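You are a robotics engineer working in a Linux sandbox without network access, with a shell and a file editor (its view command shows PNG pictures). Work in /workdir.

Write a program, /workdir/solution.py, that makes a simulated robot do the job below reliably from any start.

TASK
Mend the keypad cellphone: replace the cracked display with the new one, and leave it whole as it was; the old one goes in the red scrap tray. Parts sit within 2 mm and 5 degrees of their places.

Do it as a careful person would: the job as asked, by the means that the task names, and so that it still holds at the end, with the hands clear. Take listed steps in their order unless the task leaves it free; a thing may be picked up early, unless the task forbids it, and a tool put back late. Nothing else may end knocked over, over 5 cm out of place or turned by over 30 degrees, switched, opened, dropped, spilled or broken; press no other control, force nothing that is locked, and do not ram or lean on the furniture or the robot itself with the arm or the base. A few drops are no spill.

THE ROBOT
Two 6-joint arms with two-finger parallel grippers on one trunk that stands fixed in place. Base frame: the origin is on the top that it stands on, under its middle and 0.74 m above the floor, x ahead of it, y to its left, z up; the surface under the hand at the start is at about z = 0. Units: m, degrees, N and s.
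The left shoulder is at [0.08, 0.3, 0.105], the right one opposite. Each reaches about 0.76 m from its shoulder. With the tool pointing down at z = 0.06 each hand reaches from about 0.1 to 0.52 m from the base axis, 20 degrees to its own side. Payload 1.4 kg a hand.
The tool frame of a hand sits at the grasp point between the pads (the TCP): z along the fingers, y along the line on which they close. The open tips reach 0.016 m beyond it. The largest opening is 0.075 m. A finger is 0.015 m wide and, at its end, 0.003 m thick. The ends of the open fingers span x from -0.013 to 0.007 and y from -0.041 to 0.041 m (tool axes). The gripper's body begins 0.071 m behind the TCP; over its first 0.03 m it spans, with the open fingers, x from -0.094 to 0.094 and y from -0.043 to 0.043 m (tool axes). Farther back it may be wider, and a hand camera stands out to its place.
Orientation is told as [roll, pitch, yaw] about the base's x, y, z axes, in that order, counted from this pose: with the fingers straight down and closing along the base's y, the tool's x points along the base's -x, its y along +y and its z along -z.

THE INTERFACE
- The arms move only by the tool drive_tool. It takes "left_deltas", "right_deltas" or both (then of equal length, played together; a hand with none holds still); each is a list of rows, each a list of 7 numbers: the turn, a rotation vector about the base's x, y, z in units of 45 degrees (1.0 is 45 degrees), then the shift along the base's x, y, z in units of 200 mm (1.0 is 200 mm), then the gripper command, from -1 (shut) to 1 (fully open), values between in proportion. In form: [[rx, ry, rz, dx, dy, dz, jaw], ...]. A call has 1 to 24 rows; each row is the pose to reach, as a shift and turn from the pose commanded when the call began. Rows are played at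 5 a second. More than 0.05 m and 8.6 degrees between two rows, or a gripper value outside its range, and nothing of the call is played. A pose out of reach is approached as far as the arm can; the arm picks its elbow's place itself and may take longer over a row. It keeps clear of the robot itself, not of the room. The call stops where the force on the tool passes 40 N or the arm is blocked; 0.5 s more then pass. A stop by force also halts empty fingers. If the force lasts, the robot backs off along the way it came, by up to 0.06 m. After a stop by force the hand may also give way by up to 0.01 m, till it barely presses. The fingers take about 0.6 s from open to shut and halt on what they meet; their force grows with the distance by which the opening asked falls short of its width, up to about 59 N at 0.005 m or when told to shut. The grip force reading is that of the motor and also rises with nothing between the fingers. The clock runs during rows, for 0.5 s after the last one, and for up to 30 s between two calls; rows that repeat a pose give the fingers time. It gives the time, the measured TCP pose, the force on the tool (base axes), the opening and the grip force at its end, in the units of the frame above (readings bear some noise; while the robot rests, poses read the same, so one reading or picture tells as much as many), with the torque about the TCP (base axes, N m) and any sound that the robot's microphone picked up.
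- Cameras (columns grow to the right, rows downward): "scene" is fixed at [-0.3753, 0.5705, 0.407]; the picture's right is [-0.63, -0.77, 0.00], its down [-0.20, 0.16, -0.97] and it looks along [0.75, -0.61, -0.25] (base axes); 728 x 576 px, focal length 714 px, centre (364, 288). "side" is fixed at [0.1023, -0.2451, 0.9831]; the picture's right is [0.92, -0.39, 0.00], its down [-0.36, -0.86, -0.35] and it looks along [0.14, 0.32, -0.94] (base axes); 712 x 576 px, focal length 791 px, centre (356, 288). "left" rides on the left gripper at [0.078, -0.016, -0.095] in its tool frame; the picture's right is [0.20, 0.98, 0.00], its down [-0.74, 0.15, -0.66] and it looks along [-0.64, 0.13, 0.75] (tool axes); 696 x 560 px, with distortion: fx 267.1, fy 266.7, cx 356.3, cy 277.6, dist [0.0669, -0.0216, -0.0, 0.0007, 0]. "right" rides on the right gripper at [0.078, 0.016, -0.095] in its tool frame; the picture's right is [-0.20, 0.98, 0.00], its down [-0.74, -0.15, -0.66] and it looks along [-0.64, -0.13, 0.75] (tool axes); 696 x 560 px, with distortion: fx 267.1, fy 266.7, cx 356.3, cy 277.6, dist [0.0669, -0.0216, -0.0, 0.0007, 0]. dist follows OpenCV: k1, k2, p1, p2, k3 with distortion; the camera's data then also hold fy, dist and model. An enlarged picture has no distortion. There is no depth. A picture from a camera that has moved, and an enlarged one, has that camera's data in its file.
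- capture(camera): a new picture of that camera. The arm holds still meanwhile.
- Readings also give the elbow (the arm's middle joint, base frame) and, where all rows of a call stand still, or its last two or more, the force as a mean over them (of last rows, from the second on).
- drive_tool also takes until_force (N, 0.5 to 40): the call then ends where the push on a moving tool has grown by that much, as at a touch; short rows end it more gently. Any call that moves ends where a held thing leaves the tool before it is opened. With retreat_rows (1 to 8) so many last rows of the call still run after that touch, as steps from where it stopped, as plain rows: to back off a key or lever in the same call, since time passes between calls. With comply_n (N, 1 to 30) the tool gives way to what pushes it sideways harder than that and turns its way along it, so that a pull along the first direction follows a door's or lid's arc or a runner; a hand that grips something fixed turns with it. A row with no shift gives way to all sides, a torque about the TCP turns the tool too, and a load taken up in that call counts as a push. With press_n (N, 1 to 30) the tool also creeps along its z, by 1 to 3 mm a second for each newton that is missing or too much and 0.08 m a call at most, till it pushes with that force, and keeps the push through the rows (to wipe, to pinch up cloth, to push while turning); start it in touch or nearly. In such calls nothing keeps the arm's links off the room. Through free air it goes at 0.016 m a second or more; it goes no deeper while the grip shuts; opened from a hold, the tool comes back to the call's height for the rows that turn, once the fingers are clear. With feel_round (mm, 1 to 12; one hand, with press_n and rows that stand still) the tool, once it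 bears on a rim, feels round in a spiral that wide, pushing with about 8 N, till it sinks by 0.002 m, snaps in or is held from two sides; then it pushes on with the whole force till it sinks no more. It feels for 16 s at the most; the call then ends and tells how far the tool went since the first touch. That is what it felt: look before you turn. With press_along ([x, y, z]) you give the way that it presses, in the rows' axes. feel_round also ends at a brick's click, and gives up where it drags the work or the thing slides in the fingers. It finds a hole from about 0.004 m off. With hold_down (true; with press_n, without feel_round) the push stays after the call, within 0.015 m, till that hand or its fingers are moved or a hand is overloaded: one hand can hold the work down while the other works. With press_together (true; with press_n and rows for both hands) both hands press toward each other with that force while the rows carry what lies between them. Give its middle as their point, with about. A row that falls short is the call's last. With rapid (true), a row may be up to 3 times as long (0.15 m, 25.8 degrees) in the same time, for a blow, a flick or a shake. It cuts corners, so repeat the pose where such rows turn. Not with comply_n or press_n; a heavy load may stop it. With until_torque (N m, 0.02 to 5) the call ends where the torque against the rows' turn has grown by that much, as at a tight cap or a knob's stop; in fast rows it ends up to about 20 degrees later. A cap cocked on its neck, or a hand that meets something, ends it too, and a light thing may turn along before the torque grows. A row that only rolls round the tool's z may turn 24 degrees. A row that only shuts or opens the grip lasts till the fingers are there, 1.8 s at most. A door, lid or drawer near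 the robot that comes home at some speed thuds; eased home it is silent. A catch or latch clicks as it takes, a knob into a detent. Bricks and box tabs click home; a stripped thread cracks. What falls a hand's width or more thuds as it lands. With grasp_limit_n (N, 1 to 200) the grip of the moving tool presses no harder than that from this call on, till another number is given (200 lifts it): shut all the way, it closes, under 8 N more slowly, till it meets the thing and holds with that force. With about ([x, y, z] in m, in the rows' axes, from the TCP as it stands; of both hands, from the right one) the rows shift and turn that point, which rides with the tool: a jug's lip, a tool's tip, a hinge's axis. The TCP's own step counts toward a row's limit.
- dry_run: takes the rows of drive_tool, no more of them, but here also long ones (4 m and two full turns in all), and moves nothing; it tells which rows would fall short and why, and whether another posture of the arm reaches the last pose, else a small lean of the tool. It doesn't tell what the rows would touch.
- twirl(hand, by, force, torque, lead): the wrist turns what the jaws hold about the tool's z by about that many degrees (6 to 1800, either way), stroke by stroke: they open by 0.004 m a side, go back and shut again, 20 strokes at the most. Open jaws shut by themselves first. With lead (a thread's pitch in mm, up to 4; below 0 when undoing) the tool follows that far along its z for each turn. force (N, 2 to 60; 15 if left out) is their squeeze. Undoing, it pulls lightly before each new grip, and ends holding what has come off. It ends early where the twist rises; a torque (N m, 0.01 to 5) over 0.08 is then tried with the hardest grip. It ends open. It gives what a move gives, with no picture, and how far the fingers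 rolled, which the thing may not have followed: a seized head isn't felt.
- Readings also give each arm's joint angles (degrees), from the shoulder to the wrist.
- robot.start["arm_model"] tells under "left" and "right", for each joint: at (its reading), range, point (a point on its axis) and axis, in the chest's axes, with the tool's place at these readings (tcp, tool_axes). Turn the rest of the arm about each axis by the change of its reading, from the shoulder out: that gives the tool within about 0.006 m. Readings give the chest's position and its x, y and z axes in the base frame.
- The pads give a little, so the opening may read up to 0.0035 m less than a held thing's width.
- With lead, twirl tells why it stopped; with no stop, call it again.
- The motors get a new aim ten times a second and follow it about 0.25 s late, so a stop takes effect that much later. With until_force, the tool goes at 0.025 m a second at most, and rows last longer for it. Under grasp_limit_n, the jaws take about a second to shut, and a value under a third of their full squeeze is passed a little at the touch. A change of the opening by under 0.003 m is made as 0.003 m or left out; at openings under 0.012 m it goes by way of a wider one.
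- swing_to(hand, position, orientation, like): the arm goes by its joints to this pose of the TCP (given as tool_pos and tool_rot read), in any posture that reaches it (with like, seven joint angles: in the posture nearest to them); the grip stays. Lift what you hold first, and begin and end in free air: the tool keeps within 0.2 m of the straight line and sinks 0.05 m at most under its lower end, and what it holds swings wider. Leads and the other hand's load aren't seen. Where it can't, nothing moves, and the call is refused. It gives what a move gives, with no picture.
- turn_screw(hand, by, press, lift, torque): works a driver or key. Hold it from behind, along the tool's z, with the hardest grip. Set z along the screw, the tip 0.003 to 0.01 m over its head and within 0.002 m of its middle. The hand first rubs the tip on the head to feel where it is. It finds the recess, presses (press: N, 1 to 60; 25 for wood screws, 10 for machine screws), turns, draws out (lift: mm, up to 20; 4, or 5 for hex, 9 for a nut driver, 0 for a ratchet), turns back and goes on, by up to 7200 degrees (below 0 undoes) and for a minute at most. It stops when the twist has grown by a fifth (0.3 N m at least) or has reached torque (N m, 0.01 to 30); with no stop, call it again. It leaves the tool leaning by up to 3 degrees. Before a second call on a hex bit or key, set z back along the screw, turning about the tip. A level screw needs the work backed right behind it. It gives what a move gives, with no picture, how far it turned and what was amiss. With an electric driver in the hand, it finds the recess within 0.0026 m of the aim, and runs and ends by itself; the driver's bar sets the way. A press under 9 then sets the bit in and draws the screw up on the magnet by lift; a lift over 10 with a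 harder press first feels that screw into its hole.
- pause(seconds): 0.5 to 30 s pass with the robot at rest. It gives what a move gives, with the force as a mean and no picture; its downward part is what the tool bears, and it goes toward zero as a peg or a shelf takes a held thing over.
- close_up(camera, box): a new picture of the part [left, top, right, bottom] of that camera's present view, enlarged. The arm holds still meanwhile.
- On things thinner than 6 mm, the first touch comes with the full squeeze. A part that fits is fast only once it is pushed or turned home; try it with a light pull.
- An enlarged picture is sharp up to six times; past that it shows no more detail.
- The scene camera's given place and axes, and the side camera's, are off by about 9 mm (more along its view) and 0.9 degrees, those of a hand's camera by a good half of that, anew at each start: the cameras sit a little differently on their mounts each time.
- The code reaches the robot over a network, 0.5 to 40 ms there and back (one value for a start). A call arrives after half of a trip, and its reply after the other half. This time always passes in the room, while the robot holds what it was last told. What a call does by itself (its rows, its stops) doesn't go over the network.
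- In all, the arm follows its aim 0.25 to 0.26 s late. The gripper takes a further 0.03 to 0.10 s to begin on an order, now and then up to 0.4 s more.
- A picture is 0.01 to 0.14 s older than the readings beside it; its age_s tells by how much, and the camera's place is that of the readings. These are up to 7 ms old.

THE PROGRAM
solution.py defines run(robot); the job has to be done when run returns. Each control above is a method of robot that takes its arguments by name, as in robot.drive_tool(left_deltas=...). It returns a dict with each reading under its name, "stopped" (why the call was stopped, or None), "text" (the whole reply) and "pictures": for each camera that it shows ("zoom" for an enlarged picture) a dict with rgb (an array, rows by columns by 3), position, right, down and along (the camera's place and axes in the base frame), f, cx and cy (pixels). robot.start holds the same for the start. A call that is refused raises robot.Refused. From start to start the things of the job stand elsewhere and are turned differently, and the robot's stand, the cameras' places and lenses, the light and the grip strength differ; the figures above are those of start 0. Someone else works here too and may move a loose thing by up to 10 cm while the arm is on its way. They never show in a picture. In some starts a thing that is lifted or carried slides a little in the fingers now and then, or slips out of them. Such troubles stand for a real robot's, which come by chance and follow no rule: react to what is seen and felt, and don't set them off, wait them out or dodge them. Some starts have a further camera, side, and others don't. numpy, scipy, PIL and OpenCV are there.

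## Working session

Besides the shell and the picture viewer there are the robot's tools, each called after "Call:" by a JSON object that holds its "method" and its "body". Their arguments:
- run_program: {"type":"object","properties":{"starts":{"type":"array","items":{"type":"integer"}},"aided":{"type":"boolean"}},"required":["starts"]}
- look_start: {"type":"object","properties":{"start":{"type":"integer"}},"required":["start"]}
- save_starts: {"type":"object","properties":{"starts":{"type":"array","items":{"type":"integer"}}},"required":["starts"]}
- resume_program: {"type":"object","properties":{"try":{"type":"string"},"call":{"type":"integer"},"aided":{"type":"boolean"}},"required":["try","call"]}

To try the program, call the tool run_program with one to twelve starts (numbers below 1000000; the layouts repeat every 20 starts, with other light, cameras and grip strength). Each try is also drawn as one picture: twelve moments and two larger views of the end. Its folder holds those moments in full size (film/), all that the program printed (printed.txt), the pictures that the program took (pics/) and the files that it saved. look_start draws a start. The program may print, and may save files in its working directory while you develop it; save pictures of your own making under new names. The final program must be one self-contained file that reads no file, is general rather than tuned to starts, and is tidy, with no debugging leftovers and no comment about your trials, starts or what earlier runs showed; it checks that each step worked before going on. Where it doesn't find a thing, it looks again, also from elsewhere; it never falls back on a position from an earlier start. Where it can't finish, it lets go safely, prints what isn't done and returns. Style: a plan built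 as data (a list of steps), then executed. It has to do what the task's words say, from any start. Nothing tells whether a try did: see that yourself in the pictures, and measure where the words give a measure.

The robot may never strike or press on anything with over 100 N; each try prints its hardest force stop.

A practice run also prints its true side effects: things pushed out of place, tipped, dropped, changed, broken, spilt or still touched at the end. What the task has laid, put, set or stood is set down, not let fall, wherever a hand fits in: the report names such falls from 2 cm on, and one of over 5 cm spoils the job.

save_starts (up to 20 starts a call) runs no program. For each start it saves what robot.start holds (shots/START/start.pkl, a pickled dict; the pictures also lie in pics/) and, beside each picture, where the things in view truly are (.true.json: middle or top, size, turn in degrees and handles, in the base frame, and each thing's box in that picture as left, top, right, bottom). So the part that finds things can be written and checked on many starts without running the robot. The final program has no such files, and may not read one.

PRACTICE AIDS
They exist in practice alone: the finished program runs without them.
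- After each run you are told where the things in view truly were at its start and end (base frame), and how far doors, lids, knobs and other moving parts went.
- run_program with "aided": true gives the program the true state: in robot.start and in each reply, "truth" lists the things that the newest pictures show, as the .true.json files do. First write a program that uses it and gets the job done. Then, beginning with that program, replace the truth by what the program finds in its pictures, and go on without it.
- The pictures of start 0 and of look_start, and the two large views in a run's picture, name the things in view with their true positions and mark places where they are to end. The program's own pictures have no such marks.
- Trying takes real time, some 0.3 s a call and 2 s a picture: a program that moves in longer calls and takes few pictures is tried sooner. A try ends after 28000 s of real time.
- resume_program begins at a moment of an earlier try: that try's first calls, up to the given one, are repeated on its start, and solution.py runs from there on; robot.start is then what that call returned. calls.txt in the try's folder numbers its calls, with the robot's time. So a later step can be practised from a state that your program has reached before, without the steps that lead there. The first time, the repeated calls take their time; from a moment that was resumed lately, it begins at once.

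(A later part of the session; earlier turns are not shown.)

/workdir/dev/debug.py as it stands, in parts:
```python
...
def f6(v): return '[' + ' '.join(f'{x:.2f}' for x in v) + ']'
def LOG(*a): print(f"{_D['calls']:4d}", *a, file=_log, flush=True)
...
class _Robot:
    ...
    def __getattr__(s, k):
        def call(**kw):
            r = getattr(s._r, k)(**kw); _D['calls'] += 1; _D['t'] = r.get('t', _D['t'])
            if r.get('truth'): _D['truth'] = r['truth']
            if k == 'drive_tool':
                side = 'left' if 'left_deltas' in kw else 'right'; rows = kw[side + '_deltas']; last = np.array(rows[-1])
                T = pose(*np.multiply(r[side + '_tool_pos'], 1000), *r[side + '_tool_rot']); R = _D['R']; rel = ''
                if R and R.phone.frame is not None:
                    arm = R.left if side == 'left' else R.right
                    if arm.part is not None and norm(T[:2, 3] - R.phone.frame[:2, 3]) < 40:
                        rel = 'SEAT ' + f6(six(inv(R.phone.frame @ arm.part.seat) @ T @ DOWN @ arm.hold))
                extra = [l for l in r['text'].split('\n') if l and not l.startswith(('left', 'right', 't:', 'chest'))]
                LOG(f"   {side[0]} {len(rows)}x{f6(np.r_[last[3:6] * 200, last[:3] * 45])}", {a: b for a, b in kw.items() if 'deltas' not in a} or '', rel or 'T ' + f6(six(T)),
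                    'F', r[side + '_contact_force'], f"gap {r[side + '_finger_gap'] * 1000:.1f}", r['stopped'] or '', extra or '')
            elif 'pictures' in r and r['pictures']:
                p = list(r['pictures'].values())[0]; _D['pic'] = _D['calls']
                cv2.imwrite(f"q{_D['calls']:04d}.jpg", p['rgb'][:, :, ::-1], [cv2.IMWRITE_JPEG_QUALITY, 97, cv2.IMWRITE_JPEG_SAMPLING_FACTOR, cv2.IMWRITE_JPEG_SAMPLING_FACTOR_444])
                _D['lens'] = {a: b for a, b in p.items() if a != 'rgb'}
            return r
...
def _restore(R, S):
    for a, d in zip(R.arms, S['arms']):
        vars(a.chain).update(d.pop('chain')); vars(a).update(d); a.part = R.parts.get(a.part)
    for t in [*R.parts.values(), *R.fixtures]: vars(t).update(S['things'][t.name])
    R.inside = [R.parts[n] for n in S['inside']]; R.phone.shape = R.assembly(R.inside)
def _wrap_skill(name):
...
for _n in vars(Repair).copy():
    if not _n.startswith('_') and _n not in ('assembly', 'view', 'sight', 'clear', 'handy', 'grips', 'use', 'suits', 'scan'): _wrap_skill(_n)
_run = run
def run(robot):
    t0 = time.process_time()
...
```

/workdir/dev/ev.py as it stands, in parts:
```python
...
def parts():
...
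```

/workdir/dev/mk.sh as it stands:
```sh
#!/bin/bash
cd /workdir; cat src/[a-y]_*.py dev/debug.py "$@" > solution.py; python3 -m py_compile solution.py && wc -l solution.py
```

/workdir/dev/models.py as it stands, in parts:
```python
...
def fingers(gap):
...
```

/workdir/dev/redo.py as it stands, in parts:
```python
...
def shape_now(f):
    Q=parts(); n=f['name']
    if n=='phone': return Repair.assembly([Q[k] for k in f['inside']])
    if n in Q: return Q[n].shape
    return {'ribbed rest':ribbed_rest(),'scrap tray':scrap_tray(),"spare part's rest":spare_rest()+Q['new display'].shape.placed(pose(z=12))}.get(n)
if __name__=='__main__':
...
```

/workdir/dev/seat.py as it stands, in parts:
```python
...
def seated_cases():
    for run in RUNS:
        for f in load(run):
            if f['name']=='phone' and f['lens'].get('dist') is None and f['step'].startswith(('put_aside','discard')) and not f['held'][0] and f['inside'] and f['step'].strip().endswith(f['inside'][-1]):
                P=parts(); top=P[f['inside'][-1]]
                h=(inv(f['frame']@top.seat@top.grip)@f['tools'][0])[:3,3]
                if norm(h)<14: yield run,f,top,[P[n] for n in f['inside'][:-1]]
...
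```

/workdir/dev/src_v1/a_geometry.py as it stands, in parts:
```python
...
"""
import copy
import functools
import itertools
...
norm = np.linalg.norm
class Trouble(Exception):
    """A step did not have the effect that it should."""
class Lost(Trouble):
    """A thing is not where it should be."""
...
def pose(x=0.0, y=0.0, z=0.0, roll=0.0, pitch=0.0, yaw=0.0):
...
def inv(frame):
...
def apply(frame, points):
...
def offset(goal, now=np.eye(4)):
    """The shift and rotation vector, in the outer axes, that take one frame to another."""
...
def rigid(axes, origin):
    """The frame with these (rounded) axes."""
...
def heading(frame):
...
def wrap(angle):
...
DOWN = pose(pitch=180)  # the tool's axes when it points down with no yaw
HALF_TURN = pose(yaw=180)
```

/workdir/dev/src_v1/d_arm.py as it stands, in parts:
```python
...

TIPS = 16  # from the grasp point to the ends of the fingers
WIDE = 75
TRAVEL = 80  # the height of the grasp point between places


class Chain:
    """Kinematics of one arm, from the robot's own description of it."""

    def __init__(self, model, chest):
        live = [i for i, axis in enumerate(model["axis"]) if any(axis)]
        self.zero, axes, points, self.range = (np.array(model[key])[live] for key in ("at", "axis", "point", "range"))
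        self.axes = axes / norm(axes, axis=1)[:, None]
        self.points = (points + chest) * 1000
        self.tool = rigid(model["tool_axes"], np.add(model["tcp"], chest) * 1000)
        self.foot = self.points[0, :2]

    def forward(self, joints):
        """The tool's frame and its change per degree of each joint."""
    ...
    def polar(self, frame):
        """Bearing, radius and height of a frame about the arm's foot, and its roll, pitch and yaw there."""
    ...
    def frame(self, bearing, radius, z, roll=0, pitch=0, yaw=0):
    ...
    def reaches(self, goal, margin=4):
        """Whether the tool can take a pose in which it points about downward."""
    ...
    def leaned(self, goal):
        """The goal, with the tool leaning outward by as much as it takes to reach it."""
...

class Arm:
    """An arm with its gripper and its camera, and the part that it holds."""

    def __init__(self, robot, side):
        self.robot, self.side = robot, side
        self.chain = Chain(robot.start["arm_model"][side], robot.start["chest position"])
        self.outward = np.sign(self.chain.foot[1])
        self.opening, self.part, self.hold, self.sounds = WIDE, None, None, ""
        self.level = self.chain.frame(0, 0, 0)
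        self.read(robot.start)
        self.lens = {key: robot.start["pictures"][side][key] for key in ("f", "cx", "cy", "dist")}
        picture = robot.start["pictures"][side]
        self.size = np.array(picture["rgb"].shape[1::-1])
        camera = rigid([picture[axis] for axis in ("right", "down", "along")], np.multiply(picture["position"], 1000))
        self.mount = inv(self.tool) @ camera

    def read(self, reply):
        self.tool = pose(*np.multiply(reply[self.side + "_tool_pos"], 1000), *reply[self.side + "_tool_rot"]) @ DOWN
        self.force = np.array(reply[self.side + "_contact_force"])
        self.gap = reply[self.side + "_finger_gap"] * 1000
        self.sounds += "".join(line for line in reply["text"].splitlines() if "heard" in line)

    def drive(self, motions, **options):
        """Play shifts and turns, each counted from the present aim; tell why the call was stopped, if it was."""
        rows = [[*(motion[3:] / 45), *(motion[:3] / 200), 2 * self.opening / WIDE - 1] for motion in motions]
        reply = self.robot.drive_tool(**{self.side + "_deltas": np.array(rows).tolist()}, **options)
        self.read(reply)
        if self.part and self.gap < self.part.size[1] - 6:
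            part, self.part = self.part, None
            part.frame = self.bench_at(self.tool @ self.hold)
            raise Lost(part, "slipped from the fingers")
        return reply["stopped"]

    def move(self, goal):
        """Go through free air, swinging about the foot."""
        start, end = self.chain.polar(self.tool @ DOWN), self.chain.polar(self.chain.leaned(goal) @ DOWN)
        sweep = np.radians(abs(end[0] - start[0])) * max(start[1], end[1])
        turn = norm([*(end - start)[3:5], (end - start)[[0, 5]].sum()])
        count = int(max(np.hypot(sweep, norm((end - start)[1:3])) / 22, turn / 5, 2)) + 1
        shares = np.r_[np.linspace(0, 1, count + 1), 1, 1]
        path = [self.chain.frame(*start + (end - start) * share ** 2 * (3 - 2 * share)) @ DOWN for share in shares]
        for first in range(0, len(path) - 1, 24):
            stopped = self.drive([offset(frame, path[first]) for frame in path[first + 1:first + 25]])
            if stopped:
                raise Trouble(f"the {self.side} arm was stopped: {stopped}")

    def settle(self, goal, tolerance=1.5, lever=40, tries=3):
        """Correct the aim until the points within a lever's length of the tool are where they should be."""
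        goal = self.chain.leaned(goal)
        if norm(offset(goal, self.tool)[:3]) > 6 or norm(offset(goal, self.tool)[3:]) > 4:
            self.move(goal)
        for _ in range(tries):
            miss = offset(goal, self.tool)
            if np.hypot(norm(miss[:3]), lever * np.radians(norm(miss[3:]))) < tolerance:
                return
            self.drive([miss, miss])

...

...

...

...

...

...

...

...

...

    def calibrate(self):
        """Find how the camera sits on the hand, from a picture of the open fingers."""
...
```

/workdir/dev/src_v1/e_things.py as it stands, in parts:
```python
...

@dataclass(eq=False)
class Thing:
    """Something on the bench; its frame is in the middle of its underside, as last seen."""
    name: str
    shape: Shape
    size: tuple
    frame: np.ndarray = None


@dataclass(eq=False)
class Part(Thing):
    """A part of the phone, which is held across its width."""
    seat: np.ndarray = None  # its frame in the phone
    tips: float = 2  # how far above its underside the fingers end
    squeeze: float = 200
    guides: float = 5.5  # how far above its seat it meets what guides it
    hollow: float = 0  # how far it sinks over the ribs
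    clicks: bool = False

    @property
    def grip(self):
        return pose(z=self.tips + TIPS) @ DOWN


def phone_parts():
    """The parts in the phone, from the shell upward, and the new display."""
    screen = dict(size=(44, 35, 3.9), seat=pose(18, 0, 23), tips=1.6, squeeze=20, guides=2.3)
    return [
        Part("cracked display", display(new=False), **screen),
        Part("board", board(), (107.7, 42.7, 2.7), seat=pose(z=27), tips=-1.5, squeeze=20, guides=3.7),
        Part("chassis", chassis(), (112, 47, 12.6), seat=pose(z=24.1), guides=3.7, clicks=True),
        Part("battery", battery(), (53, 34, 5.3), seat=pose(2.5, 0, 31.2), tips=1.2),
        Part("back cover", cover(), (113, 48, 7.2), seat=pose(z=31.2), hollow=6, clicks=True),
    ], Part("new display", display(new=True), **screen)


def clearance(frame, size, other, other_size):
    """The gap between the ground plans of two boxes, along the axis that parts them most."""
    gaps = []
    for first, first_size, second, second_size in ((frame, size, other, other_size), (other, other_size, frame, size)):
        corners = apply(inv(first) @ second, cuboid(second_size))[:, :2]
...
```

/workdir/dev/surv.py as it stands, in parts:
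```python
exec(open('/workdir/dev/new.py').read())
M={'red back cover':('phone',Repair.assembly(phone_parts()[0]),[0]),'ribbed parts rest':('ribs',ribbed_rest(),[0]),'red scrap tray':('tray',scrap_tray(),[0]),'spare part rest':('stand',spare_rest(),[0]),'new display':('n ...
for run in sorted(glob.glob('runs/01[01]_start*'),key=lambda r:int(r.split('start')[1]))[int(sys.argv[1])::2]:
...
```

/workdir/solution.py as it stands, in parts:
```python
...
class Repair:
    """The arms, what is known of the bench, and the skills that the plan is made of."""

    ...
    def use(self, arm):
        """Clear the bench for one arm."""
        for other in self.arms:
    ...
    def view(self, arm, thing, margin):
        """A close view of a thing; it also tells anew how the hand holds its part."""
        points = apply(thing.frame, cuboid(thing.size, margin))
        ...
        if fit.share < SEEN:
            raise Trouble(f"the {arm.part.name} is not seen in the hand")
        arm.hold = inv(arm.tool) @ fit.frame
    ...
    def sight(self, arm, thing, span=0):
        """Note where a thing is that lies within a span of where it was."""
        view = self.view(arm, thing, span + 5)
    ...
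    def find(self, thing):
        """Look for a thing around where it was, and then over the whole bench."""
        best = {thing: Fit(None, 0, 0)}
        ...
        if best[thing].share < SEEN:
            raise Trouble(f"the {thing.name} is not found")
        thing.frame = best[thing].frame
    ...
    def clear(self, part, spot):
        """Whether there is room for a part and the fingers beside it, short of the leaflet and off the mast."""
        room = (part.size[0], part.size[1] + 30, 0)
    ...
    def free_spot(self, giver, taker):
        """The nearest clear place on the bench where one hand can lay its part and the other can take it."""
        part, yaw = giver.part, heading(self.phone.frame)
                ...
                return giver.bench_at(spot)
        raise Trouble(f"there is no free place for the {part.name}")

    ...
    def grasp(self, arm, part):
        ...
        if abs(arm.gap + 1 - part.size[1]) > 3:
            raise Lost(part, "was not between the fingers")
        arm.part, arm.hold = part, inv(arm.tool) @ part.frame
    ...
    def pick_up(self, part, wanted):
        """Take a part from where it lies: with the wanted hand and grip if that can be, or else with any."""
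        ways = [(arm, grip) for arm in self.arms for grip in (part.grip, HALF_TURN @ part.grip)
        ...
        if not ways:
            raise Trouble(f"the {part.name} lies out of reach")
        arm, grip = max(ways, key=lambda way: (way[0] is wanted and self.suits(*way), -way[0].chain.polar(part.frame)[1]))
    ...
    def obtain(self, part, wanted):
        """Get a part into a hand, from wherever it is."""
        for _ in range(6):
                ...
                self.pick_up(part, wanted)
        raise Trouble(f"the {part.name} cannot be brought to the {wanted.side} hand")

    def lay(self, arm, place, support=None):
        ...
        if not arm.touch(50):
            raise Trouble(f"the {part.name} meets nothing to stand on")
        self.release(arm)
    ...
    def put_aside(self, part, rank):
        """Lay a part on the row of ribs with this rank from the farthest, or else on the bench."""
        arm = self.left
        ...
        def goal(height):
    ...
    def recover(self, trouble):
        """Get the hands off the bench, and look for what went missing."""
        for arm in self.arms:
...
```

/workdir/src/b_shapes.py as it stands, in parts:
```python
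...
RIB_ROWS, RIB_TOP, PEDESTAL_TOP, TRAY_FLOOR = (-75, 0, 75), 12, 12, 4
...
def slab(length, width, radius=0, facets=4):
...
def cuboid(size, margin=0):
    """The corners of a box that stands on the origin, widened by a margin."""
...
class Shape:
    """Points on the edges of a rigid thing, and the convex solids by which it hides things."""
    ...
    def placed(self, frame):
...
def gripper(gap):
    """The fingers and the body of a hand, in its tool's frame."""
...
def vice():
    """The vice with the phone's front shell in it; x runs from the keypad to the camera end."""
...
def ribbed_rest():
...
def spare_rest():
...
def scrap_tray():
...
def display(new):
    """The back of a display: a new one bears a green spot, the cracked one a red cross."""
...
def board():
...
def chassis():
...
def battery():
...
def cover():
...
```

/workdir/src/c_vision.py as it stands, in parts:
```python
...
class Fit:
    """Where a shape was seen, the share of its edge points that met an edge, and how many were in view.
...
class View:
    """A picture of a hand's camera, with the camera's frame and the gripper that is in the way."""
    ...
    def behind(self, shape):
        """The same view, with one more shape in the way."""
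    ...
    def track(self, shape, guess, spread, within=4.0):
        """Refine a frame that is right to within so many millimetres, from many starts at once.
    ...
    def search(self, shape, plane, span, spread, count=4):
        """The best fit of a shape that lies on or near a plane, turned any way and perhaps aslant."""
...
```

```bash
cd /workdir; cp -r src dev/src_v2; python3 - <<'E'
s=open('src/d_arm.py').read()
head=s[:s.index('class Arm:')]
head=head.replace('''TIPS = 16  # from the grasp point to the ends of the fingers
WIDE = 75
TRAVEL = 80  # the height of the grasp point between places
''','''TIPS = 16  # from the grasp point to the ends of the fingers
WIDE = 75
# Rows of (height, roll) by which the tool comes down on a pose.  They free each joint and stop it
# from the same side every time, so that its friction always leaves about the same lag.
SWING = ((6, 0.75), (10, 1.5), (10, 1.5), (8, 0.75), (6, 0), (4, 0), (2.5, 0), (1, 0), (0, 0), (0, 0))
SCATTER_OF_ARM = np.array([0.9, 0.9, 1.5, 0.3, 0.3, 0.3])  # misses under this are partly chance
''')
head=head.replace('''        self.foot = self.points[0, :2]

''','''
    @property
    def foot(self):
        return self.points[0, :2]

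''')
open('src/d_arm.py','w').write(head+'''class Arm:
    """An arm with its gripper and its camera, and the part that it holds."""

    def __init__(self, robot, side):
        self.robot, self.side = robot, side
        self.chain = Chain(robot.start["arm_model"][side], robot.start["chest position"])
        self.outward = np.sign(self.chain.foot[1])
        self.opening, self.part, self.hold, self.sounds = WIDE, None, None, ""
        self.bias = np.zeros(3)
        self.level = self.chain.frame(0, 0, 0)  # a frame that lies on the bench, as this arm reads it
        self.read(robot.start)
        picture = robot.start["pictures"][side]
        self.lens = {key: picture[key] for key in ("f", "cx", "cy", "dist")}
        self.size = np.array(picture["rgb"].shape[1::-1])
        camera = rigid([picture[axis] for axis in ("right", "down", "along")], np.multiply(picture["position"], 1000))
        self.mount = inv(self.tool) @ camera

    def read(self, reply):
        position = np.multiply(reply[self.side + "_tool_pos"], 1000) + self.bias
        self.tool = pose(*position, *reply[self.side + "_tool_rot"]) @ DOWN
        self.gap = reply[self.side + "_finger_gap"] * 1000
        self.sounds += "".join(line for line in reply["text"].splitlines() if "heard" in line)

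    def rebase(self, shift):
        """Add a shift to every position that this arm reads."""
        self.bias, self.chain.points = self.bias + shift, self.chain.points + shift
        self.tool, self.level, self.chain.tool = (pose(*shift) @ each for each in (self.tool, self.level, self.chain.tool))

    def bench_at(self, frame):
        """The frame on the bench that lies under a frame and has its heading."""
        bearing, radius, *_, yaw = self.chain.polar(pose(*frame[:2, 3], yaw=heading(frame)))
        return self.chain.frame(bearing, radius, *self.chain.polar(self.level)[2:5], yaw)

    def radial(self):
        """The level direction from the arm's foot to the tool."""
        away = np.r_[self.tool[:2, 3] - self.chain.foot, 0]
        return away / norm(away)

    def drive(self, motions, **options):
        """Play shifts and turns, each counted from the present aim; tell why the call was stopped, if it was."""
        rows = [[*(motion[3:] / 45), *(motion[:3] / 200), 2 * self.opening / WIDE - 1] for motion in motions]
        reply = self.robot.drive_tool(**{self.side + "_deltas": np.array(rows).tolist()}, **options)
        self.read(reply)
        if self.part and self.gap < self.part.size[1] - 6:
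            part, self.part = self.part, None
            part.frame = self.bench_at(self.tool @ self.hold)
            raise Lost(part, "slipped from the fingers")
        return reply["stopped"]

    def glide(self, motions):
        """Play motions that should meet nothing."""
        stopped = self.drive(motions)
        if stopped:
            raise Trouble(f"the {self.side} arm was {stopped}")

    def move(self, goal):
        """Go through free air, swinging about the foot."""
        start, end = self.chain.polar(self.tool @ DOWN), self.chain.polar(self.chain.leaned(goal) @ DOWN)
        sweep = np.radians(abs(end[0] - start[0])) * max(start[1], end[1])
        turn = norm([*(end - start)[3:5], (end - start)[[0, 5]].sum()])
        count = int(max(np.hypot(sweep, norm((end - start)[1:3])) / 22, turn / 5, 2)) + 1
        shares = np.r_[np.linspace(0, 1, count + 1), 1, 1]
        path = [self.chain.frame(*start + (end - start) * share ** 2 * (3 - 2 * share)) @ DOWN for share in shares]
        for first in range(0, len(path) - 1, 24):
            self.glide([offset(frame, path[first]) for frame in path[first + 1:first + 25]])

    def approach(self, goal):
        """Come down on a pose nearby, as exactly as the arm can."""
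        miss = offset(self.chain.leaned(goal), self.tool)
        if norm(miss[:3]) > 25 or norm(miss[3:]) > 6:
            raise Trouble(f"the {self.side} hand is far from its goal")
        miss *= 1 - 0.5 / (1 + (miss / SCATTER_OF_ARM) ** 2)
        self.glide([miss + np.r_[0, 0, height, roll * self.radial()] for height, roll in SWING])

    def lift(self, height):
        """Draw the hand back along its fingers; friction would swing it outward as it starts."""
        up, inward = -self.tool[:3, 2], -1.5 * self.radial()
        self.glide([np.r_[up * height * share + inward * min(5 * share, 1), 0, 0, 0]
                    for share in (0.06, 0.12, 0.25, 0.4, 0.6, 0.85, 1)])

    def touch(self, depth, force=5):
        """Sink along the fingers until something bears the hand; tell whether it does."""
        start, step = self.tool, np.r_[self.tool[:3, 2], 0, 0, 0] * min(depth, 25) / 20
        for _ in range(8):
            before = self.tool
            stopped = self.drive([step * row for row in range(1, 21)], until_force=force)
            if stopped and before[2, 3] - self.tool[2, 3] < 1.5:
                return True
            if not stopped and start[2, 3] - self.tool[2, 3] > depth - 3:
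                break
        return False

    @property
    def cruising_height(self):
        """High enough to clear what is on the bench; a part is carried no higher than that."""
        return self.level[2, 3] + (66 if self.part else 80)

    def rise(self):
        if self.tool[2, 3] < self.cruising_height - 3:
            self.move(pose(z=self.cruising_height - self.tool[2, 3]) @ self.tool)

    def travel(self, goal):
        """Go to a pose, or to above it if it is low."""
        self.rise()
        self.move(pose(z=max(self.cruising_height - goal[2, 3], 0)) @ goal)

    def overlook(self, bearing, radius=270):
        """Go to where the camera looks down on the bench and across it."""
        self.travel(self.chain.frame(bearing, radius, 130, yaw=-60 * self.outward) @ DOWN)

    def park(self):
        if self.outward * self.chain.polar(self.tool)[0] < 0 or self.tool[2, 3] < 110:
            self.overlook(10 * self.outward)

    def jaws(self, opening, **options):
        self.opening = opening
        self.drive(np.zeros((3, 6)), **options)

    def look(self, points=None):
        """A picture of the hand's camera: enlarged to these points, or else whole."""
        if points is None:
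            picture = self.robot.capture(camera=self.side)["pictures"][self.side]
        else:
            local = apply(inv(self.tool @ self.mount), points)
            rays = local[:, :2] / np.maximum(local[:, 2:], 10)
            rays *= 1 + self.lens["dist"][0] * np.minimum((rays ** 2).sum(1, keepdims=True), 1)
            pixels = rays * self.lens["f"] + (self.lens["cx"], self.lens["cy"])
            low = np.clip(pixels.min(0), 0, self.size - 60)
            corners = [int(edge) for edge in (*low, *np.clip(pixels.max(0), low + 60, self.size))]
            picture = self.robot.close_up(camera=self.side, box=corners)["pictures"]["zoom"]
        return View(picture, self.tool @ self.mount, gripper(round(self.gap, 1)).placed(self.tool))

    def calibrate(self):
        """Find how the camera sits on the hand, from a picture of the open fingers."""
        for bearing, radius in ((0, 270), (-15, 230), (15, 200)):
            self.move(self.chain.frame(bearing * self.outward, radius, 130) @ DOWN)
            view = self.look(apply(self.tool, cuboid((40, 110, 50), 4) - (5, 0, 32)))
            view.blinds = Shape()
            fit = view.track(gripper(round(self.gap, 1)), self.tool, (6, 6, 6, 0.4, 0.4, 0.4), within=9)
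            if fit.share > 0.8:
                self.mount = inv(fit.frame) @ view.camera
                return
        raise Trouble(f"the {self.side} camera does not show the fingers clearly")


''')
s=open('src/e_things.py').read()
a=s.index('@dataclass(eq=False)'); b=s.index('def clearance')
open('src/e_things.py','w').write(s[:a]+'''@dataclass(eq=False)
class Thing:
    """Something on the bench; its frame is in the middle of its underside, as last seen."""
    name: str
    shape: Shape
    size: tuple
    frame: np.ndarray = None
    symmetric: bool = False  # it looks the same after a half turn

    def note(self, frame):
        turned = self.symmetric and self.frame is not None and abs(wrap(heading(frame) - heading(self.frame))) > 90
        self.frame = frame @ HALF_TURN if turned else frame


@dataclass(eq=False)
class Part(Thing):
    """A part of the phone, which is held across its width."""
    seat: np.ndarray = None  # its frame in the phone
    tips: tuple = None  # how low and how high above its underside the fingers may end
    room: tuple = (7, 12)  # how much wider than the part the fingers open to take it, and to leave it
    squeeze: float = 200
    guides: float = 5.3  # how far above its seat it meets what guides it
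    hollow: float = 0  # how far it sinks over the ribs
    clicks: bool = False

    @property
    def grip(self):
        """The tool's frame in the part's; it is high, because the hand sinks a little as it shuts."""
        return pose(z=self.tips[1] - 0.9 + TIPS) @ DOWN


def phone_parts():
    """The parts in the phone, from the shell upward, and the new display."""
    screen = dict(size=(44, 35, 3.9), seat=pose(18, 0, 23), tips=(-1.4, 2.3), squeeze=20, guides=2.3)
    return [
        Part("cracked display", display(new=False), room=(6, 10), **screen),
        Part("board", board(), (107.7, 42.7, 2.7), seat=pose(z=27), tips=(-3.5, -0.4), room=(3.8, 12), squeeze=20,
             guides=3.7),
        Part("chassis", chassis(), (112, 47, 12.6), seat=pose(z=24.1), tips=(0.3, 4), guides=3.7, clicks=True),
        Part("battery", battery(), (53, 34, 5.3), seat=pose(2.5, 0, 31.2), tips=(-1, 3)),
        Part("back cover", cover(), (113, 48, 7.2), seat=pose(z=31.2), tips=(0.3, 3.8), hollow=6, clicks=True),
    ], Part("new display", display(new=True), room=(6, 3.3), **screen)


'''+s[b:])
E
cat > src/f_job.py <<'E'
# ----------------------------------------------------------------------------------------- skills

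# How far a thing may be from where it is expected: shifts along and turns about its axes.
ROUGH, CLOSE = (10, 10, 10, 4, 4, 8), (3, 3, 3, 1.5, 1.5, 2)
SEEN, SURE = 0.5, 0.72  # the share of its edges that a thing shows where it is expected, and where it is not
BEARINGS = {"left": (5, -25, -55, -75, 35, 60), "right": (5, 30, 55, 75, -20)}


class Repair:
    """The arms, what is known of the bench, and the skills that the plan is made of."""

    def __init__(self, robot):
        self.arms = self.left, self.right = Arm(robot, "left"), Arm(robot, "right")
        self.inside, self.new = phone_parts()
        self.parts = {part.name: part for part in (*self.inside, self.new)}
        self.phone = Thing("phone", self.assembly(), (188, 88, 40))
        self.ribs = Thing("ribbed rest", ribbed_rest(), (150, 220, RIB_TOP), symmetric=True)
        self.tray = Thing("scrap tray", scrap_tray(), (130, 100, 25), symmetric=True)
        self.stand = Thing("spare part's rest", spare_rest(), (80, 70, 16), symmetric=True)
        self.fixtures = [self.phone, self.ribs, self.tray, self.stand]

    def assembly(self):
        return sum((part.shape.placed(part.seat) for part in self.inside), vice())

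    def use(self, arm):
        """Clear the bench for one arm."""
        for other in self.arms:
            if other is not arm:
                other.park()
        return arm

    def holder(self, part):
        return next((arm for arm in self.arms if arm.part is part), None)

    # Looking

    def view(self, arm, thing, margin):
        """A close view of a thing; it also tells anew how the hand holds its part."""
        points = apply(thing.frame, cuboid(thing.size, margin))
        if not arm.part:
            return arm.look(points)
        held = arm.tool @ arm.hold
        view = arm.look(np.r_[points, apply(held, cuboid(arm.part.size, 6))])
        fit = view.search(arm.part.shape, held, 12, CLOSE, count=2)
        if fit.share < SEEN:
            raise Lost(arm.part, "is not seen in the hand")
        arm.hold = inv(arm.tool) @ fit.frame
        return view.behind(arm.part.shape.placed(fit.frame))

    def sight(self, arm, thing, span=0):
        """Note where a thing is that lies within a span of where it was."""
        view = self.view(arm, thing, span + 5)
        fit = view.search(thing.shape, thing.frame, span, ROUGH) if span else view.track(thing.shape, thing.frame, CLOSE)
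        if fit.share < SEEN or fit.count < 20:
            raise Lost(thing)
        thing.note(fit.frame)

    def spot(self, arm, whole, thing):
        """The best fit of a thing in a whole picture, checked in an enlarged one."""
        bench = arm.bench_at(arm.tool @ DOWN)
        heights = (0, 14, 28) if isinstance(thing, Part) else (0,)
        fit = max((whole.search(thing.shape, bench @ pose(z=z), 200, ROUGH) for z in heights), key=lambda fit: fit.merit)
        if fit.share > 0.25:
            fit = arm.look(apply(fit.frame, cuboid(thing.size, 20))).search(thing.shape, fit.frame, 15, ROUGH)
        lies = inv(bench) @ fit.frame
        return fit if -30 < lies[2, 3] < 60 and lies[2, 2] > 0.87 and fit.count > 40 else Fit(None, 0, 0)

    def find(self, things, viewpoints):
        """Look for things from one viewpoint after another, until each has shown itself clearly."""
        best = {thing: Fit(None, 0, 0) for thing in things}
        for arm, bearing in viewpoints:
            wanted = [thing for thing in things if best[thing].share < SURE]
            if not wanted:
                break
            self.use(arm).overlook(bearing)
            whole = arm.look()
            for thing in wanted:
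                best[thing] = max(best[thing], self.spot(arm, whole, thing), key=lambda fit: fit.share)
        for thing, fit in best.items():
            if fit.share < SEEN:
                raise Trouble(f"the {thing.name} is not found")
            thing.note(fit.frame)

    def find_again(self, thing):
        """Look for a thing around where it was, and then over the whole bench."""
        near = min(self.arms, key=lambda arm: norm(arm.tool[:2, 3] - thing.frame[:2, 3]))
        bearing = near.chain.polar(thing.frame)[0]
        around = [(near, bearing + aside) for aside in (0, -25, 25) if near.outward * (bearing + aside) > -80]
        self.find([thing], around + [(arm, bearing) for arm in self.arms for bearing in BEARINGS[arm.side]])

    def calibrate(self):
        for arm in self.arms:
            arm.calibrate()

    def survey(self):
        """Find the fixtures, and bring the arms' readings into line at one that both can see."""
        places = []
        for arm, things in ((self.right, [self.tray]), (self.left, [self.phone, self.ribs])):
            self.find([*things, self.stand], [(arm, bearing) for bearing in BEARINGS[arm.side]])
            bearing, radius = arm.chain.polar(self.stand.frame)[:2]
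            arm.overlook(bearing, min(radius, 380))
            self.sight(arm, self.stand, span=40)
            arm.level = self.stand.frame
            places.append(self.stand.frame[:3, 3])
        shift = places[1] - places[0]
        if norm(shift) > 80:
            raise Trouble("the arms do not agree on where things are")
        self.right.rebase(shift)
        self.tray.frame = pose(*shift) @ self.tray.frame
        self.new.frame = self.stand.frame @ pose(z=PEDESTAL_TOP)
        self.sight(self.left, self.new, span=20)

    # Places

    def clear(self, part, spot):
        """Whether there is room for a part and the fingers beside it, short of the leaflet and off the mast."""
        room = (part.size[0], part.size[1] + 30, 0)
        corners = apply(spot, cuboid(room))
        loose = [other for other in self.parts.values() if other is not part and other not in self.inside]
        return (corners[:, 0].max() < self.phone.frame[0, 3] + 50 and corners[:, 0].min() > 100
                and norm(spot[:2, 3]) > 170
                and all(clearance(spot, room, thing.frame, thing.size) > 18 for thing in self.fixtures + loose))

    @staticmethod
    def handy(arm, tool):
        return arm.chain.polar(tool)[1] > 170 and arm.chain.reaches(pose(z=25) @ tool, margin=8)

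    def grips(self, arm, part):
        """To fit a part, the left hand needs its camera over the keypad end."""
        return [part.grip] if arm is self.left else [part.grip, HALF_TURN @ part.grip]

    def free_spot(self, giver, taker):
        """The nearest clear place on the bench where one hand can lay its part and the other can take it."""
        part, yaw = giver.part, heading(self.phone.frame)
        spots = [(np.hypot(x, y) + abs(turn) / 3, x, y, turn) for x in range(-240, 50, 12) for y in range(-400, 400, 12)
                 for turn in (0, 45, -45, 90, -90, 135, -135, 180)]
        for _, x, y, turn in sorted(spots):
            spot = pose(*self.phone.frame[:2, 3] + (x, y), yaw=yaw + turn)
            if (self.clear(part, spot) and self.handy(giver, spot @ inv(giver.hold))
                    and any(self.handy(taker, spot @ grip) for grip in self.grips(taker, part))):
                return giver.bench_at(spot)
        raise Trouble(f"there is no free place for the {part.name}")

    # Taking

    def close_in(self, arm, thing, tool, height):
        """Bring the hand to a height above a pose in a thing's frame, looking on the way."""
        self.use(arm).travel(thing.frame @ tool)
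        self.sight(arm, thing, span=60)
        if not arm.chain.reaches(thing.frame @ tool):
            raise Trouble(f"the {thing.name} is out of the {arm.side} hand's reach")
        arm.travel(thing.frame @ tool)
        arm.move(thing.frame @ pose(z=height) @ tool)
        self.sight(arm, thing, span=10)

    def grasp(self, arm, part, grip, thing, place):
        """Shut the fingers on a part that lies at a place in a thing's frame."""
        opening = arm.opening = part.size[1] + part.room[0]

        def miss():
            return offset(inv(thing.frame @ place) @ arm.tool @ pose(z=TIPS), grip @ pose(z=TIPS))

        self.close_in(arm, thing, place @ grip, 16)
        height = 6
        for _ in range(24):
            arm.approach(thing.frame @ place @ pose(z=height) @ grip)
            self.sight(arm, thing)
            x, y, z, *turn = miss()
            if abs(x) > 1.5 or abs(y) > part.room[0] / 4 or norm(turn) > 1.3:
                continue
            height = 0
            if abs(z) > 0.9:
                continue
            arm.jaws(0, grasp_limit_n=part.squeeze)
            if abs(arm.gap + 1 - part.size[1]) < 1.5 and miss()[2] > part.tips[0] - part.tips[1] + 0.9:
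                arm.part, arm.hold = part, inv(arm.tool) @ thing.frame @ place
                return
            missed = arm.gap < part.size[1] - 6
            arm.jaws(opening)
            if missed:
                raise Lost(thing, "was not between the fingers")
        raise Trouble(f"the {part.name} cannot be gripped well")

    def lift(self, arm):
        arm.lift(16)
        arm.part.frame = arm.tool @ arm.hold
        self.view(arm, arm.part, 6)

    def take_out(self, part):
        self.grasp(self.left, part, part.grip, self.phone, part.seat)
        self.left.level = self.phone.frame
        self.inside.remove(part)
        self.phone.shape = self.assembly()
        self.lift(self.left)

    def pick_up(self, part, wanted):
        """Take a part from where it lies: with the wanted hand and grip if that can be, or else with any."""
        ways = [(arm, grip) for arm in self.arms for grip in (part.grip, HALF_TURN @ part.grip)
                if arm.chain.reaches(pose(z=16) @ part.frame @ grip, margin=5)]
        if not ways:
            raise Trouble(f"the {part.name} lies out of reach")
        arm, grip = max(ways, key=lambda way: (
            way[0] is wanted and self.suits(part, *way), -way[0].chain.polar(part.frame)[1]))
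        self.grasp(arm, part, grip, part, np.eye(4))
        self.lift(arm)

    def suits(self, part, arm, grip):
        """Whether a grip is near enough to one that the hand can work with."""
        misses = [offset(grip, good) for good in self.grips(arm, part)]
        return any(norm(miss[:2]) < 6 and abs(miss[2]) < 4 and norm(miss[3:]) < 6 for miss in misses)

    def obtain(self, part, wanted):
        """Get a part into a hand, from wherever it is."""
        for _ in range(8):
            holder = self.holder(part)
            if holder is wanted and self.suits(part, holder, inv(holder.hold)):
                return
            if holder:
                self.lay(holder, wanted)
            elif part in self.inside:
                self.take_out(part)
            else:
                self.pick_up(part, wanted)
        raise Trouble(f"the {part.name} cannot be brought to the {wanted.side} hand")

    # Leaving

    @staticmethod
    def release(arm, room):
        part, arm.part = arm.part, None
        part.frame = arm.tool @ arm.hold
        arm.jaws(part.size[1] + room)
        arm.lift(18)

    def set_down(self, arm):
        part = arm.part
        if not arm.touch(50):
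            raise Trouble(f"the {part.name} meets nothing to stand on")
        self.release(arm, 12)
        self.sight(arm, part, span=10)

    def lay(self, arm, taker):
        """Lay the held part on the bench, within a hand's reach."""
        tool = self.free_spot(arm, taker) @ inv(arm.hold)
        self.use(arm).travel(tool)
        arm.move(pose(z=15) @ tool)
        self.set_down(arm)

    def lay_on(self, arm, support, place):
        """Lay the held part at a place in the frame of a support."""
        self.close_in(arm, support, place @ inv(arm.hold), 30)
        arm.level = support.frame
        arm.move(support.frame @ pose(z=8) @ place @ inv(arm.hold))
        self.set_down(arm)

    def put_aside(self, part, rank=None):
        """Lay a part on the row of ribs with this rank from the farthest, or else on the bench."""
        arm = self.left
        self.obtain(part, arm)
        if rank is not None:
            row = sorted(RIB_ROWS, key=lambda y: -(self.ribs.frame @ pose(y=y))[1, 3])[rank]
            for yaw in (0, 180):
                place = pose(0, row, RIB_TOP - part.hollow, yaw=yaw)
                if self.handy(arm, self.ribs.frame @ place @ inv(arm.hold)):
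                    return self.lay_on(arm, self.ribs, place)
        self.lay(arm, arm)

    def in_tray(self, part):
        if part in self.inside or self.holder(part):
            return False
        x, y, z = apply(inv(self.tray.frame), part.frame[:3, 3])
        return abs(x) < 50 and abs(y) < 38 and z < 15

    def discard(self, part):
        if self.in_tray(part):
            return
        places = [pose(x, y, TRAY_FLOOR, yaw=yaw) for x, y in ((0, 0), *slab(50, 20)) for yaw in (0, 180)]

        def within_reach(arm, grip):
            return [place for place in places if self.handy(arm, self.tray.frame @ place @ grip)]

        arm = self.left if within_reach(self.left, part.grip) else self.right
        self.obtain(part, arm)
        self.lay_on(arm, self.tray, (within_reach(arm, inv(arm.hold)) or places)[0])
        if not self.in_tray(part):
            raise Trouble(f"the {part.name} is not in the tray")

    # Fitting

    def misfit(self, part):
        """How far the ends of the held part are to the side of its seat, and how far it is above it."""
        self.sight(self.left, self.phone)
        x, y, z, _, _, yaw = offset(inv(self.phone.frame @ part.seat) @ self.left.tool @ self.left.hold)
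        return np.hypot(x, abs(y) + np.radians(abs(yaw)) * part.size[0] / 3), z

    def guide_in(self, part):
        """Line the held part up over its seat and lower it, again and again until its guides take it."""
        arm, phone = self.left, self.phone
        self.close_in(arm, phone, part.seat @ inv(arm.hold), part.guides + 10)
        for attempt in range(30):
            if not self.suits(part, arm, inv(arm.hold)):
                raise Trouble(f"the {part.name} has shifted in the fingers")
            arm.approach(phone.frame @ pose(z=part.guides + 1.5) @ part.seat @ inv(arm.hold))
            aside, height = self.misfit(part)
            if aside < 0.6 + 0.03 * attempt:
                arm.touch(height + 6)
                if self.misfit(part)[1] < 0.55 * part.guides:
                    return
        raise Trouble(f"the {part.name} does not go into its seat")

    def seated(self, part):
        """Whether a part that has been let go lies in its seat."""
        view = self.view(self.left, self.phone, 5)
        fit = view.track(part.shape, self.phone.frame @ part.seat, CLOSE)
        base = view.behind(part.shape.placed(fit.frame)).track(self.phone.shape, self.phone.frame, CLOSE)
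        if min(fit.share, base.share) < SEEN:
            raise Lost(part)
        part.frame, self.phone.frame = fit.frame, base.frame
        corners = cuboid(part.size)[::2]
        off = apply(inv(base.frame @ part.seat) @ fit.frame, corners) - corners
        return norm(off[:, :2], axis=1).max() < 1.8 and off[:, 2].max() < 0.7 * part.guides

    def put_in(self, part):
        arm = self.left
        self.obtain(part, arm)
        self.guide_in(part)
        arm.sounds = ""
        if part.clicks:
            arm.drive(np.zeros((15, 6)), press_n=25)
        self.release(arm, part.room[1])
        if not self.seated(part):
            raise Trouble(f"the {part.name} is not in its seat")
        if part.clicks and arm.sounds.rfind("snap") <= arm.sounds.rfind("pop"):
            raise Trouble(f"the {part.name} did not click home")
        self.inside.append(part)
        self.phone.shape = self.assembly()

    # Ending

    def withdraw(self):
        for arm in self.arms:
            arm.park()

    def recover(self, trouble):
        """Get the hands off the bench, and look for what went missing."""
        for arm in self.arms:
            arm.rise()
        if isinstance(trouble, Lost):
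            holder = self.holder(trouble.thing)
            if holder:
                self.lay(holder, holder)
            else:
                self.find_again(trouble.thing)


PLAN = [
    ("calibrate",),
    ("survey",),
    ("put_aside", "back cover", 0),
    ("put_aside", "battery", 2),
    ("put_aside", "chassis"),
    ("put_aside", "board", 1),
    ("discard", "cracked display"),
    ("put_in", "new display"),
    ("put_in", "board"),
    ("put_in", "chassis"),
    ("put_in", "battery"),
    ("put_in", "back cover"),
    ("withdraw",),
]


def run(robot):
    repair = Repair(robot)
    for skill, *details in PLAN:
        trouble = None
        for attempt in range(6):
            try:
                if trouble:
                    repair.recover(trouble)
                getattr(repair, skill)(*(repair.parts.get(detail, detail) for detail in details))
                break
            except (Trouble, robot.Refused) as caught:
                trouble = caught
        else:
            print("Not done:", skill, *details[:1], trouble)
            return


E
python3 - <<'E'
s=open('/workdir/dev/debug.py').read()
s=s.replace("""T = pose(*np.multiply(r[side + '_tool_pos'], 1000), *r[side + '_tool_rot']); R = _D['R']; rel = ''""","""R = _D['R']; T = pose(*np.multiply(r[side + '_tool_pos'], 1000) + (getattr(R, side).bias if R else 0), *r[side + '_tool_rot']); rel = ''""")
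s=s.replace("l and not l.startswith(('left', 'right', 't:', 'chest'))","l and not l.startswith(('left', 'right', 't:', 'chest', 'stops so far'))")
s=s.replace("r['stopped'] or ''","(r['stopped'] or '').replace('the force on the tool changed by as much as until_force', 'touch')[:110]")
s=s.replace("R.phone.shape = R.assembly(R.inside)","R.phone.shape = R.assembly()")
s=s.replace("('assembly', 'view', 'sight', 'clear', 'handy', 'grips', 'use', 'suits', 'scan')","('assembly', 'view', 'sight', 'clear', 'handy', 'grips', 'use', 'suits', 'spot', 'holder', 'release', 'in_tray', 'misfit', 'close_in', 'lift', 'obtain', 'set_down')")
s=s.replace("_run = run\n","""_misfit = Repair.misfit
def _m(self, part):
    r = _misfit(self, part); LOG('MISS', part.name, f6(offset(inv(self.phone.frame @ part.seat) @ self.left.tool @ self.left.hold)), 'hold', f6(offset(inv(self.left.hold), part.grip))); return r
Repair.misfit = _m
_seated = Repair.seated
def _s(self, part):
    r = _seated(self, part); LOG('SEATED', part.name, r, f6(offset(inv(self.phone.frame @ part.seat) @ part.frame))); return r
Repair.seated = _s
_lift = Repair.lift
def _l(self, arm):
    _lift(self, arm); LOG('HOLD', arm.part.name, f6(offset(inv(arm.hold), arm.part.grip)))
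Repair.lift = _l
_run = run
""")
open('/workdir/dev/debug.py','w').write(s)
E
grep -n 'SCATTER' src/*.py; dev/mk.sh
```

```text
src/c_vision.py:3:SCATTER = np.r_[np.zeros((1, 6)), np.random.default_rng(0).normal(size=(39, 6))]
src/c_vision.py:104:            motions = SCATTER[:starts] * np.divide(spread, spread[0]) * reach / scale / 3
src/d_arm.py:8:SCATTER_OF_ARM = np.array([0.9, 0.9, 1.5, 0.3, 0.3, 0.3])  # misses under this are partly chance
src/d_arm.py:143:        miss *= 1 - 0.5 / (1 + (miss / SCATTER_OF_ARM) ** 2)
1215 solution.py
```

```bash
cd /workdir; python3 - <<'E'
s=open('src/f_job.py').read()
s=s.replace("""        self.sight(self.left, self.new, span=20)
""","""        with contextlib.suppress(Lost):  # if it is gone, it is looked for when it is needed
            self.sight(self.left, self.new, span=20)
""")
open('src/f_job.py','w').write(s)
s=open('src/a_geometry.py').read()
s=s.replace("import copy\n","import contextlib\nimport copy\n")
open('src/a_geometry.py','w').write(s)
E
dev/mk.sh
```

```text
1217 solution.py
```

Call:
{"method": "run_program", "body": {"starts": [0,6,11,12], "aided": true}}

```text
start 0: the program ran to its end; ended at 518 s after 348 calls; force stops 0; side effects: none; picture: runs/017_start0/film.png
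truly, at the start (base frame, m): new display middle [0.192, 0.005, 0.014], turned -107.0 degrees; grey chassis middle [0.305, 0.11, 0.031], turned -90.0 degrees; red back cover middle [0.305, 0.11, 0.035], turned -90.0 degrees; scrap top [0.365, -0.12, 0.004], turned -90.0 degrees; ribbed parts rest middle [0.3, 0.335, 0.006], turned -90.0 degrees; leaflet middle [0.567, 0.212, 0.133], turned -77.0 degrees; red scrap tray middle [0.365, -0.12, 0.013], turned -90.0 degrees; spare part rest middle [0.192, 0.005, 0.006], turned -107.0 degrees
truly, at the end (base frame, m): new display middle [0.305, 0.092, 0.025], turned -90.0 degrees; grey chassis middle [0.305, 0.11, 0.031], turned -90.0 degrees; red back cover middle [0.305, 0.11, 0.035], turned -90.0 degrees; cracked display middle [0.366, -0.121, 0.006], turned 90.0 degrees; scrap top [0.365, -0.12, 0.004], turned -90.0 degrees; ribbed parts rest middle [0.3, 0.335, 0.006], turned -90.0 degrees; red scrap tray middle [0.365, -0.12, 0.013], turned -90.0 degrees; leaflet middle [0.567, 0.212, 0.133], turned -77.0 degrees; spare part rest middle [0.192, 0.005, 0.006], turned -107.0 degrees
279 put_in battery !! the left arm was stopped in row 3 (left hand): the held thing left the tool; the commanded pose is now the measured one
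calls 348 t 518.0 cpu 51

start 6: the program ran to its end; ended at 175 s after 126 calls; force stops 0; side effects: none; picture: runs/017_start6/film.png
truly, at the start (base frame, m): new display middle [0.227, 0.094, 0.014], turned -116.0 degrees; grey chassis middle [0.355, 0.16, 0.031], turned -90.0 degrees; red back cover middle [0.355, 0.16, 0.035], turned -90.0 degrees; scrap top [0.415, -0.07, 0.004], turned -90.0 degrees; ribbed parts rest middle [0.35, 0.385, 0.006], turned -90.0 degrees; red scrap tray middle [0.415, -0.07, 0.013], turned -90.0 degrees; leaflet middle [0.625, 0.124, 0.133], turned -104.0 degrees; spare part rest middle [0.227, 0.094, 0.006], turned -116.0 degrees
truly, at the end (base frame, m): new display middle [0.227, 0.094, 0.014], turned -116.0 degrees; white battery middle [0.355, 0.157, 0.034], turned -90.0 degrees; grey chassis middle [0.355, 0.16, 0.031], turned -90.0 degrees; red back cover middle [0.276, 0.387, 0.01], turned -90.0 degrees; scrap top [0.415, -0.07, 0.004], turned -90.0 degrees; spare part rest middle [0.227, 0.094, 0.006], turned -116.0 degrees; ribbed parts rest middle [0.35, 0.385, 0.006], turned -90.0 degrees; red scrap tray middle [0.415, -0.07, 0.013], turned -90.0 degrees; leaflet middle [0.625, 0.124, 0.133], turned -104.0 degrees
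61 put_aside battery  !! the phone is not where it was
73 put_aside battery  !! the phone is not where it was
87 put_aside battery  !! the phone is not where it was
99 put_aside battery  !! the phone is not where it was
114 put_aside battery  !! the phone is not where it was
126 put_aside battery  !! the phone is not where it was
Not done: put_aside battery the phone is not where it was
calls 126 t 174.8 cpu 36

start 11: the program ran to its end; ended at 264 s after 196 calls; force stops 0; side effects: none; picture: runs/017_start11/film.png
truly, at the start (base frame, m): new display middle [0.285, -0.15, 0.014], turned -76.0 degrees; grey chassis middle [0.355, 0.01, 0.031], turned -90.0 degrees; red back cover middle [0.355, 0.01, 0.035], turned -90.0 degrees; scrap top [0.415, -0.22, 0.004], turned -90.0 degrees; red scrap tray middle [0.415, -0.22, 0.013], turned -90.0 degrees; ribbed parts rest middle [0.35, 0.235, 0.006], turned -90.0 degrees; spare part rest middle [0.285, -0.15, 0.006], turned -76.0 degrees; leaflet middle [0.606, 0.131, 0.133], turned -98.0 degrees
truly, at the end (base frame, m): new display middle [0.285, -0.15, 0.014], turned -76.0 degrees; grey chassis middle [0.355, 0.01, 0.031], turned -90.0 degrees; red back cover middle [0.355, 0.01, 0.035], turned -90.0 degrees; scrap top [0.415, -0.22, 0.004], turned -90.0 degrees; red scrap tray middle [0.415, -0.22, 0.013], turned -90.0 degrees; spare part rest middle [0.285, -0.15, 0.006], turned -76.0 degrees; ribbed parts rest middle [0.35, 0.235, 0.006], turned -90.0 degrees
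36 survey  !! the arms do not agree on where things are
69 survey  !! the arms do not agree on where things are
100 survey  !! the arms do not agree on where things are
134 survey  !! the arms do not agree on where things are
166 survey  !! the arms do not agree on where things are
196 survey  !! the ribbed rest is not found
Not done: survey the ribbed rest is not found
calls 196 t 263.0 cpu 68

start 12: the program ran to its end; ended at 359 s after 228 calls; force stops 0; side effects: kp cracked is still touched; picture: runs/017_start12/film.png
truly, at the start (base frame, m): new display middle [0.134, -0.021, 0.014], turned -54.0 degrees; grey chassis middle [0.255, 0.06, 0.031], turned -90.0 degrees; red back cover middle [0.255, 0.06, 0.035], turned -90.0 degrees; scrap top [0.315, -0.17, 0.004], turned -90.0 degrees; red scrap tray middle [0.315, -0.17, 0.013], turned -90.0 degrees; ribbed parts rest middle [0.25, 0.285, 0.006], turned -90.0 degrees; leaflet middle [0.488, 0.045, 0.133], turned -92.0 degrees; spare part rest middle [0.134, -0.021, 0.006], turned -54.0 degrees
truly, at the end (base frame, m): new display middle [0.134, -0.021, 0.014], turned -54.0 degrees; long green board middle [0.25, 0.286, 0.013], turned 91.0 degrees; white battery middle [0.166, 0.08, 0.003], turned -89.0 degrees; grey chassis middle [0.184, -0.126, 0.006], turned -135.0 degrees; red back cover middle [0.324, 0.285, 0.01], turned 90.0 degrees; cracked display middle [0.256, 0.041, 0.05], turned -90.0 degrees; scrap top [0.315, -0.17, 0.004], turned -90.0 degrees; spare part rest middle [0.134, -0.021, 0.006], turned -54.0 degrees; red scrap tray middle [0.315, -0.17, 0.013], turned -90.0 degrees; leaflet middle [0.488, 0.045, 0.133], turned -92.0 degrees; ribbed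 parts rest middle [0.25, 0.285, 0.006], turned -90.0 degrees
55 put_aside back cover  !! the back cover is not where it was
99 put_aside back cover  !! the back cover is not where it was
227 discard cracked display !! there is no free place for the cracked display
228 discard cracked display !! there is no free place for the cracked display
228 discard cracked display !! there is no free place for the cracked display
228 discard cracked display !! there is no free place for the cracked display
228 discard cracked display !! there is no free place for the cracked display
228 discard cracked display !! there is no free place for the cracked display
Not done: discard cracked display there is no free place for the cracked display
calls 228 t 358.8 cpu 104
```

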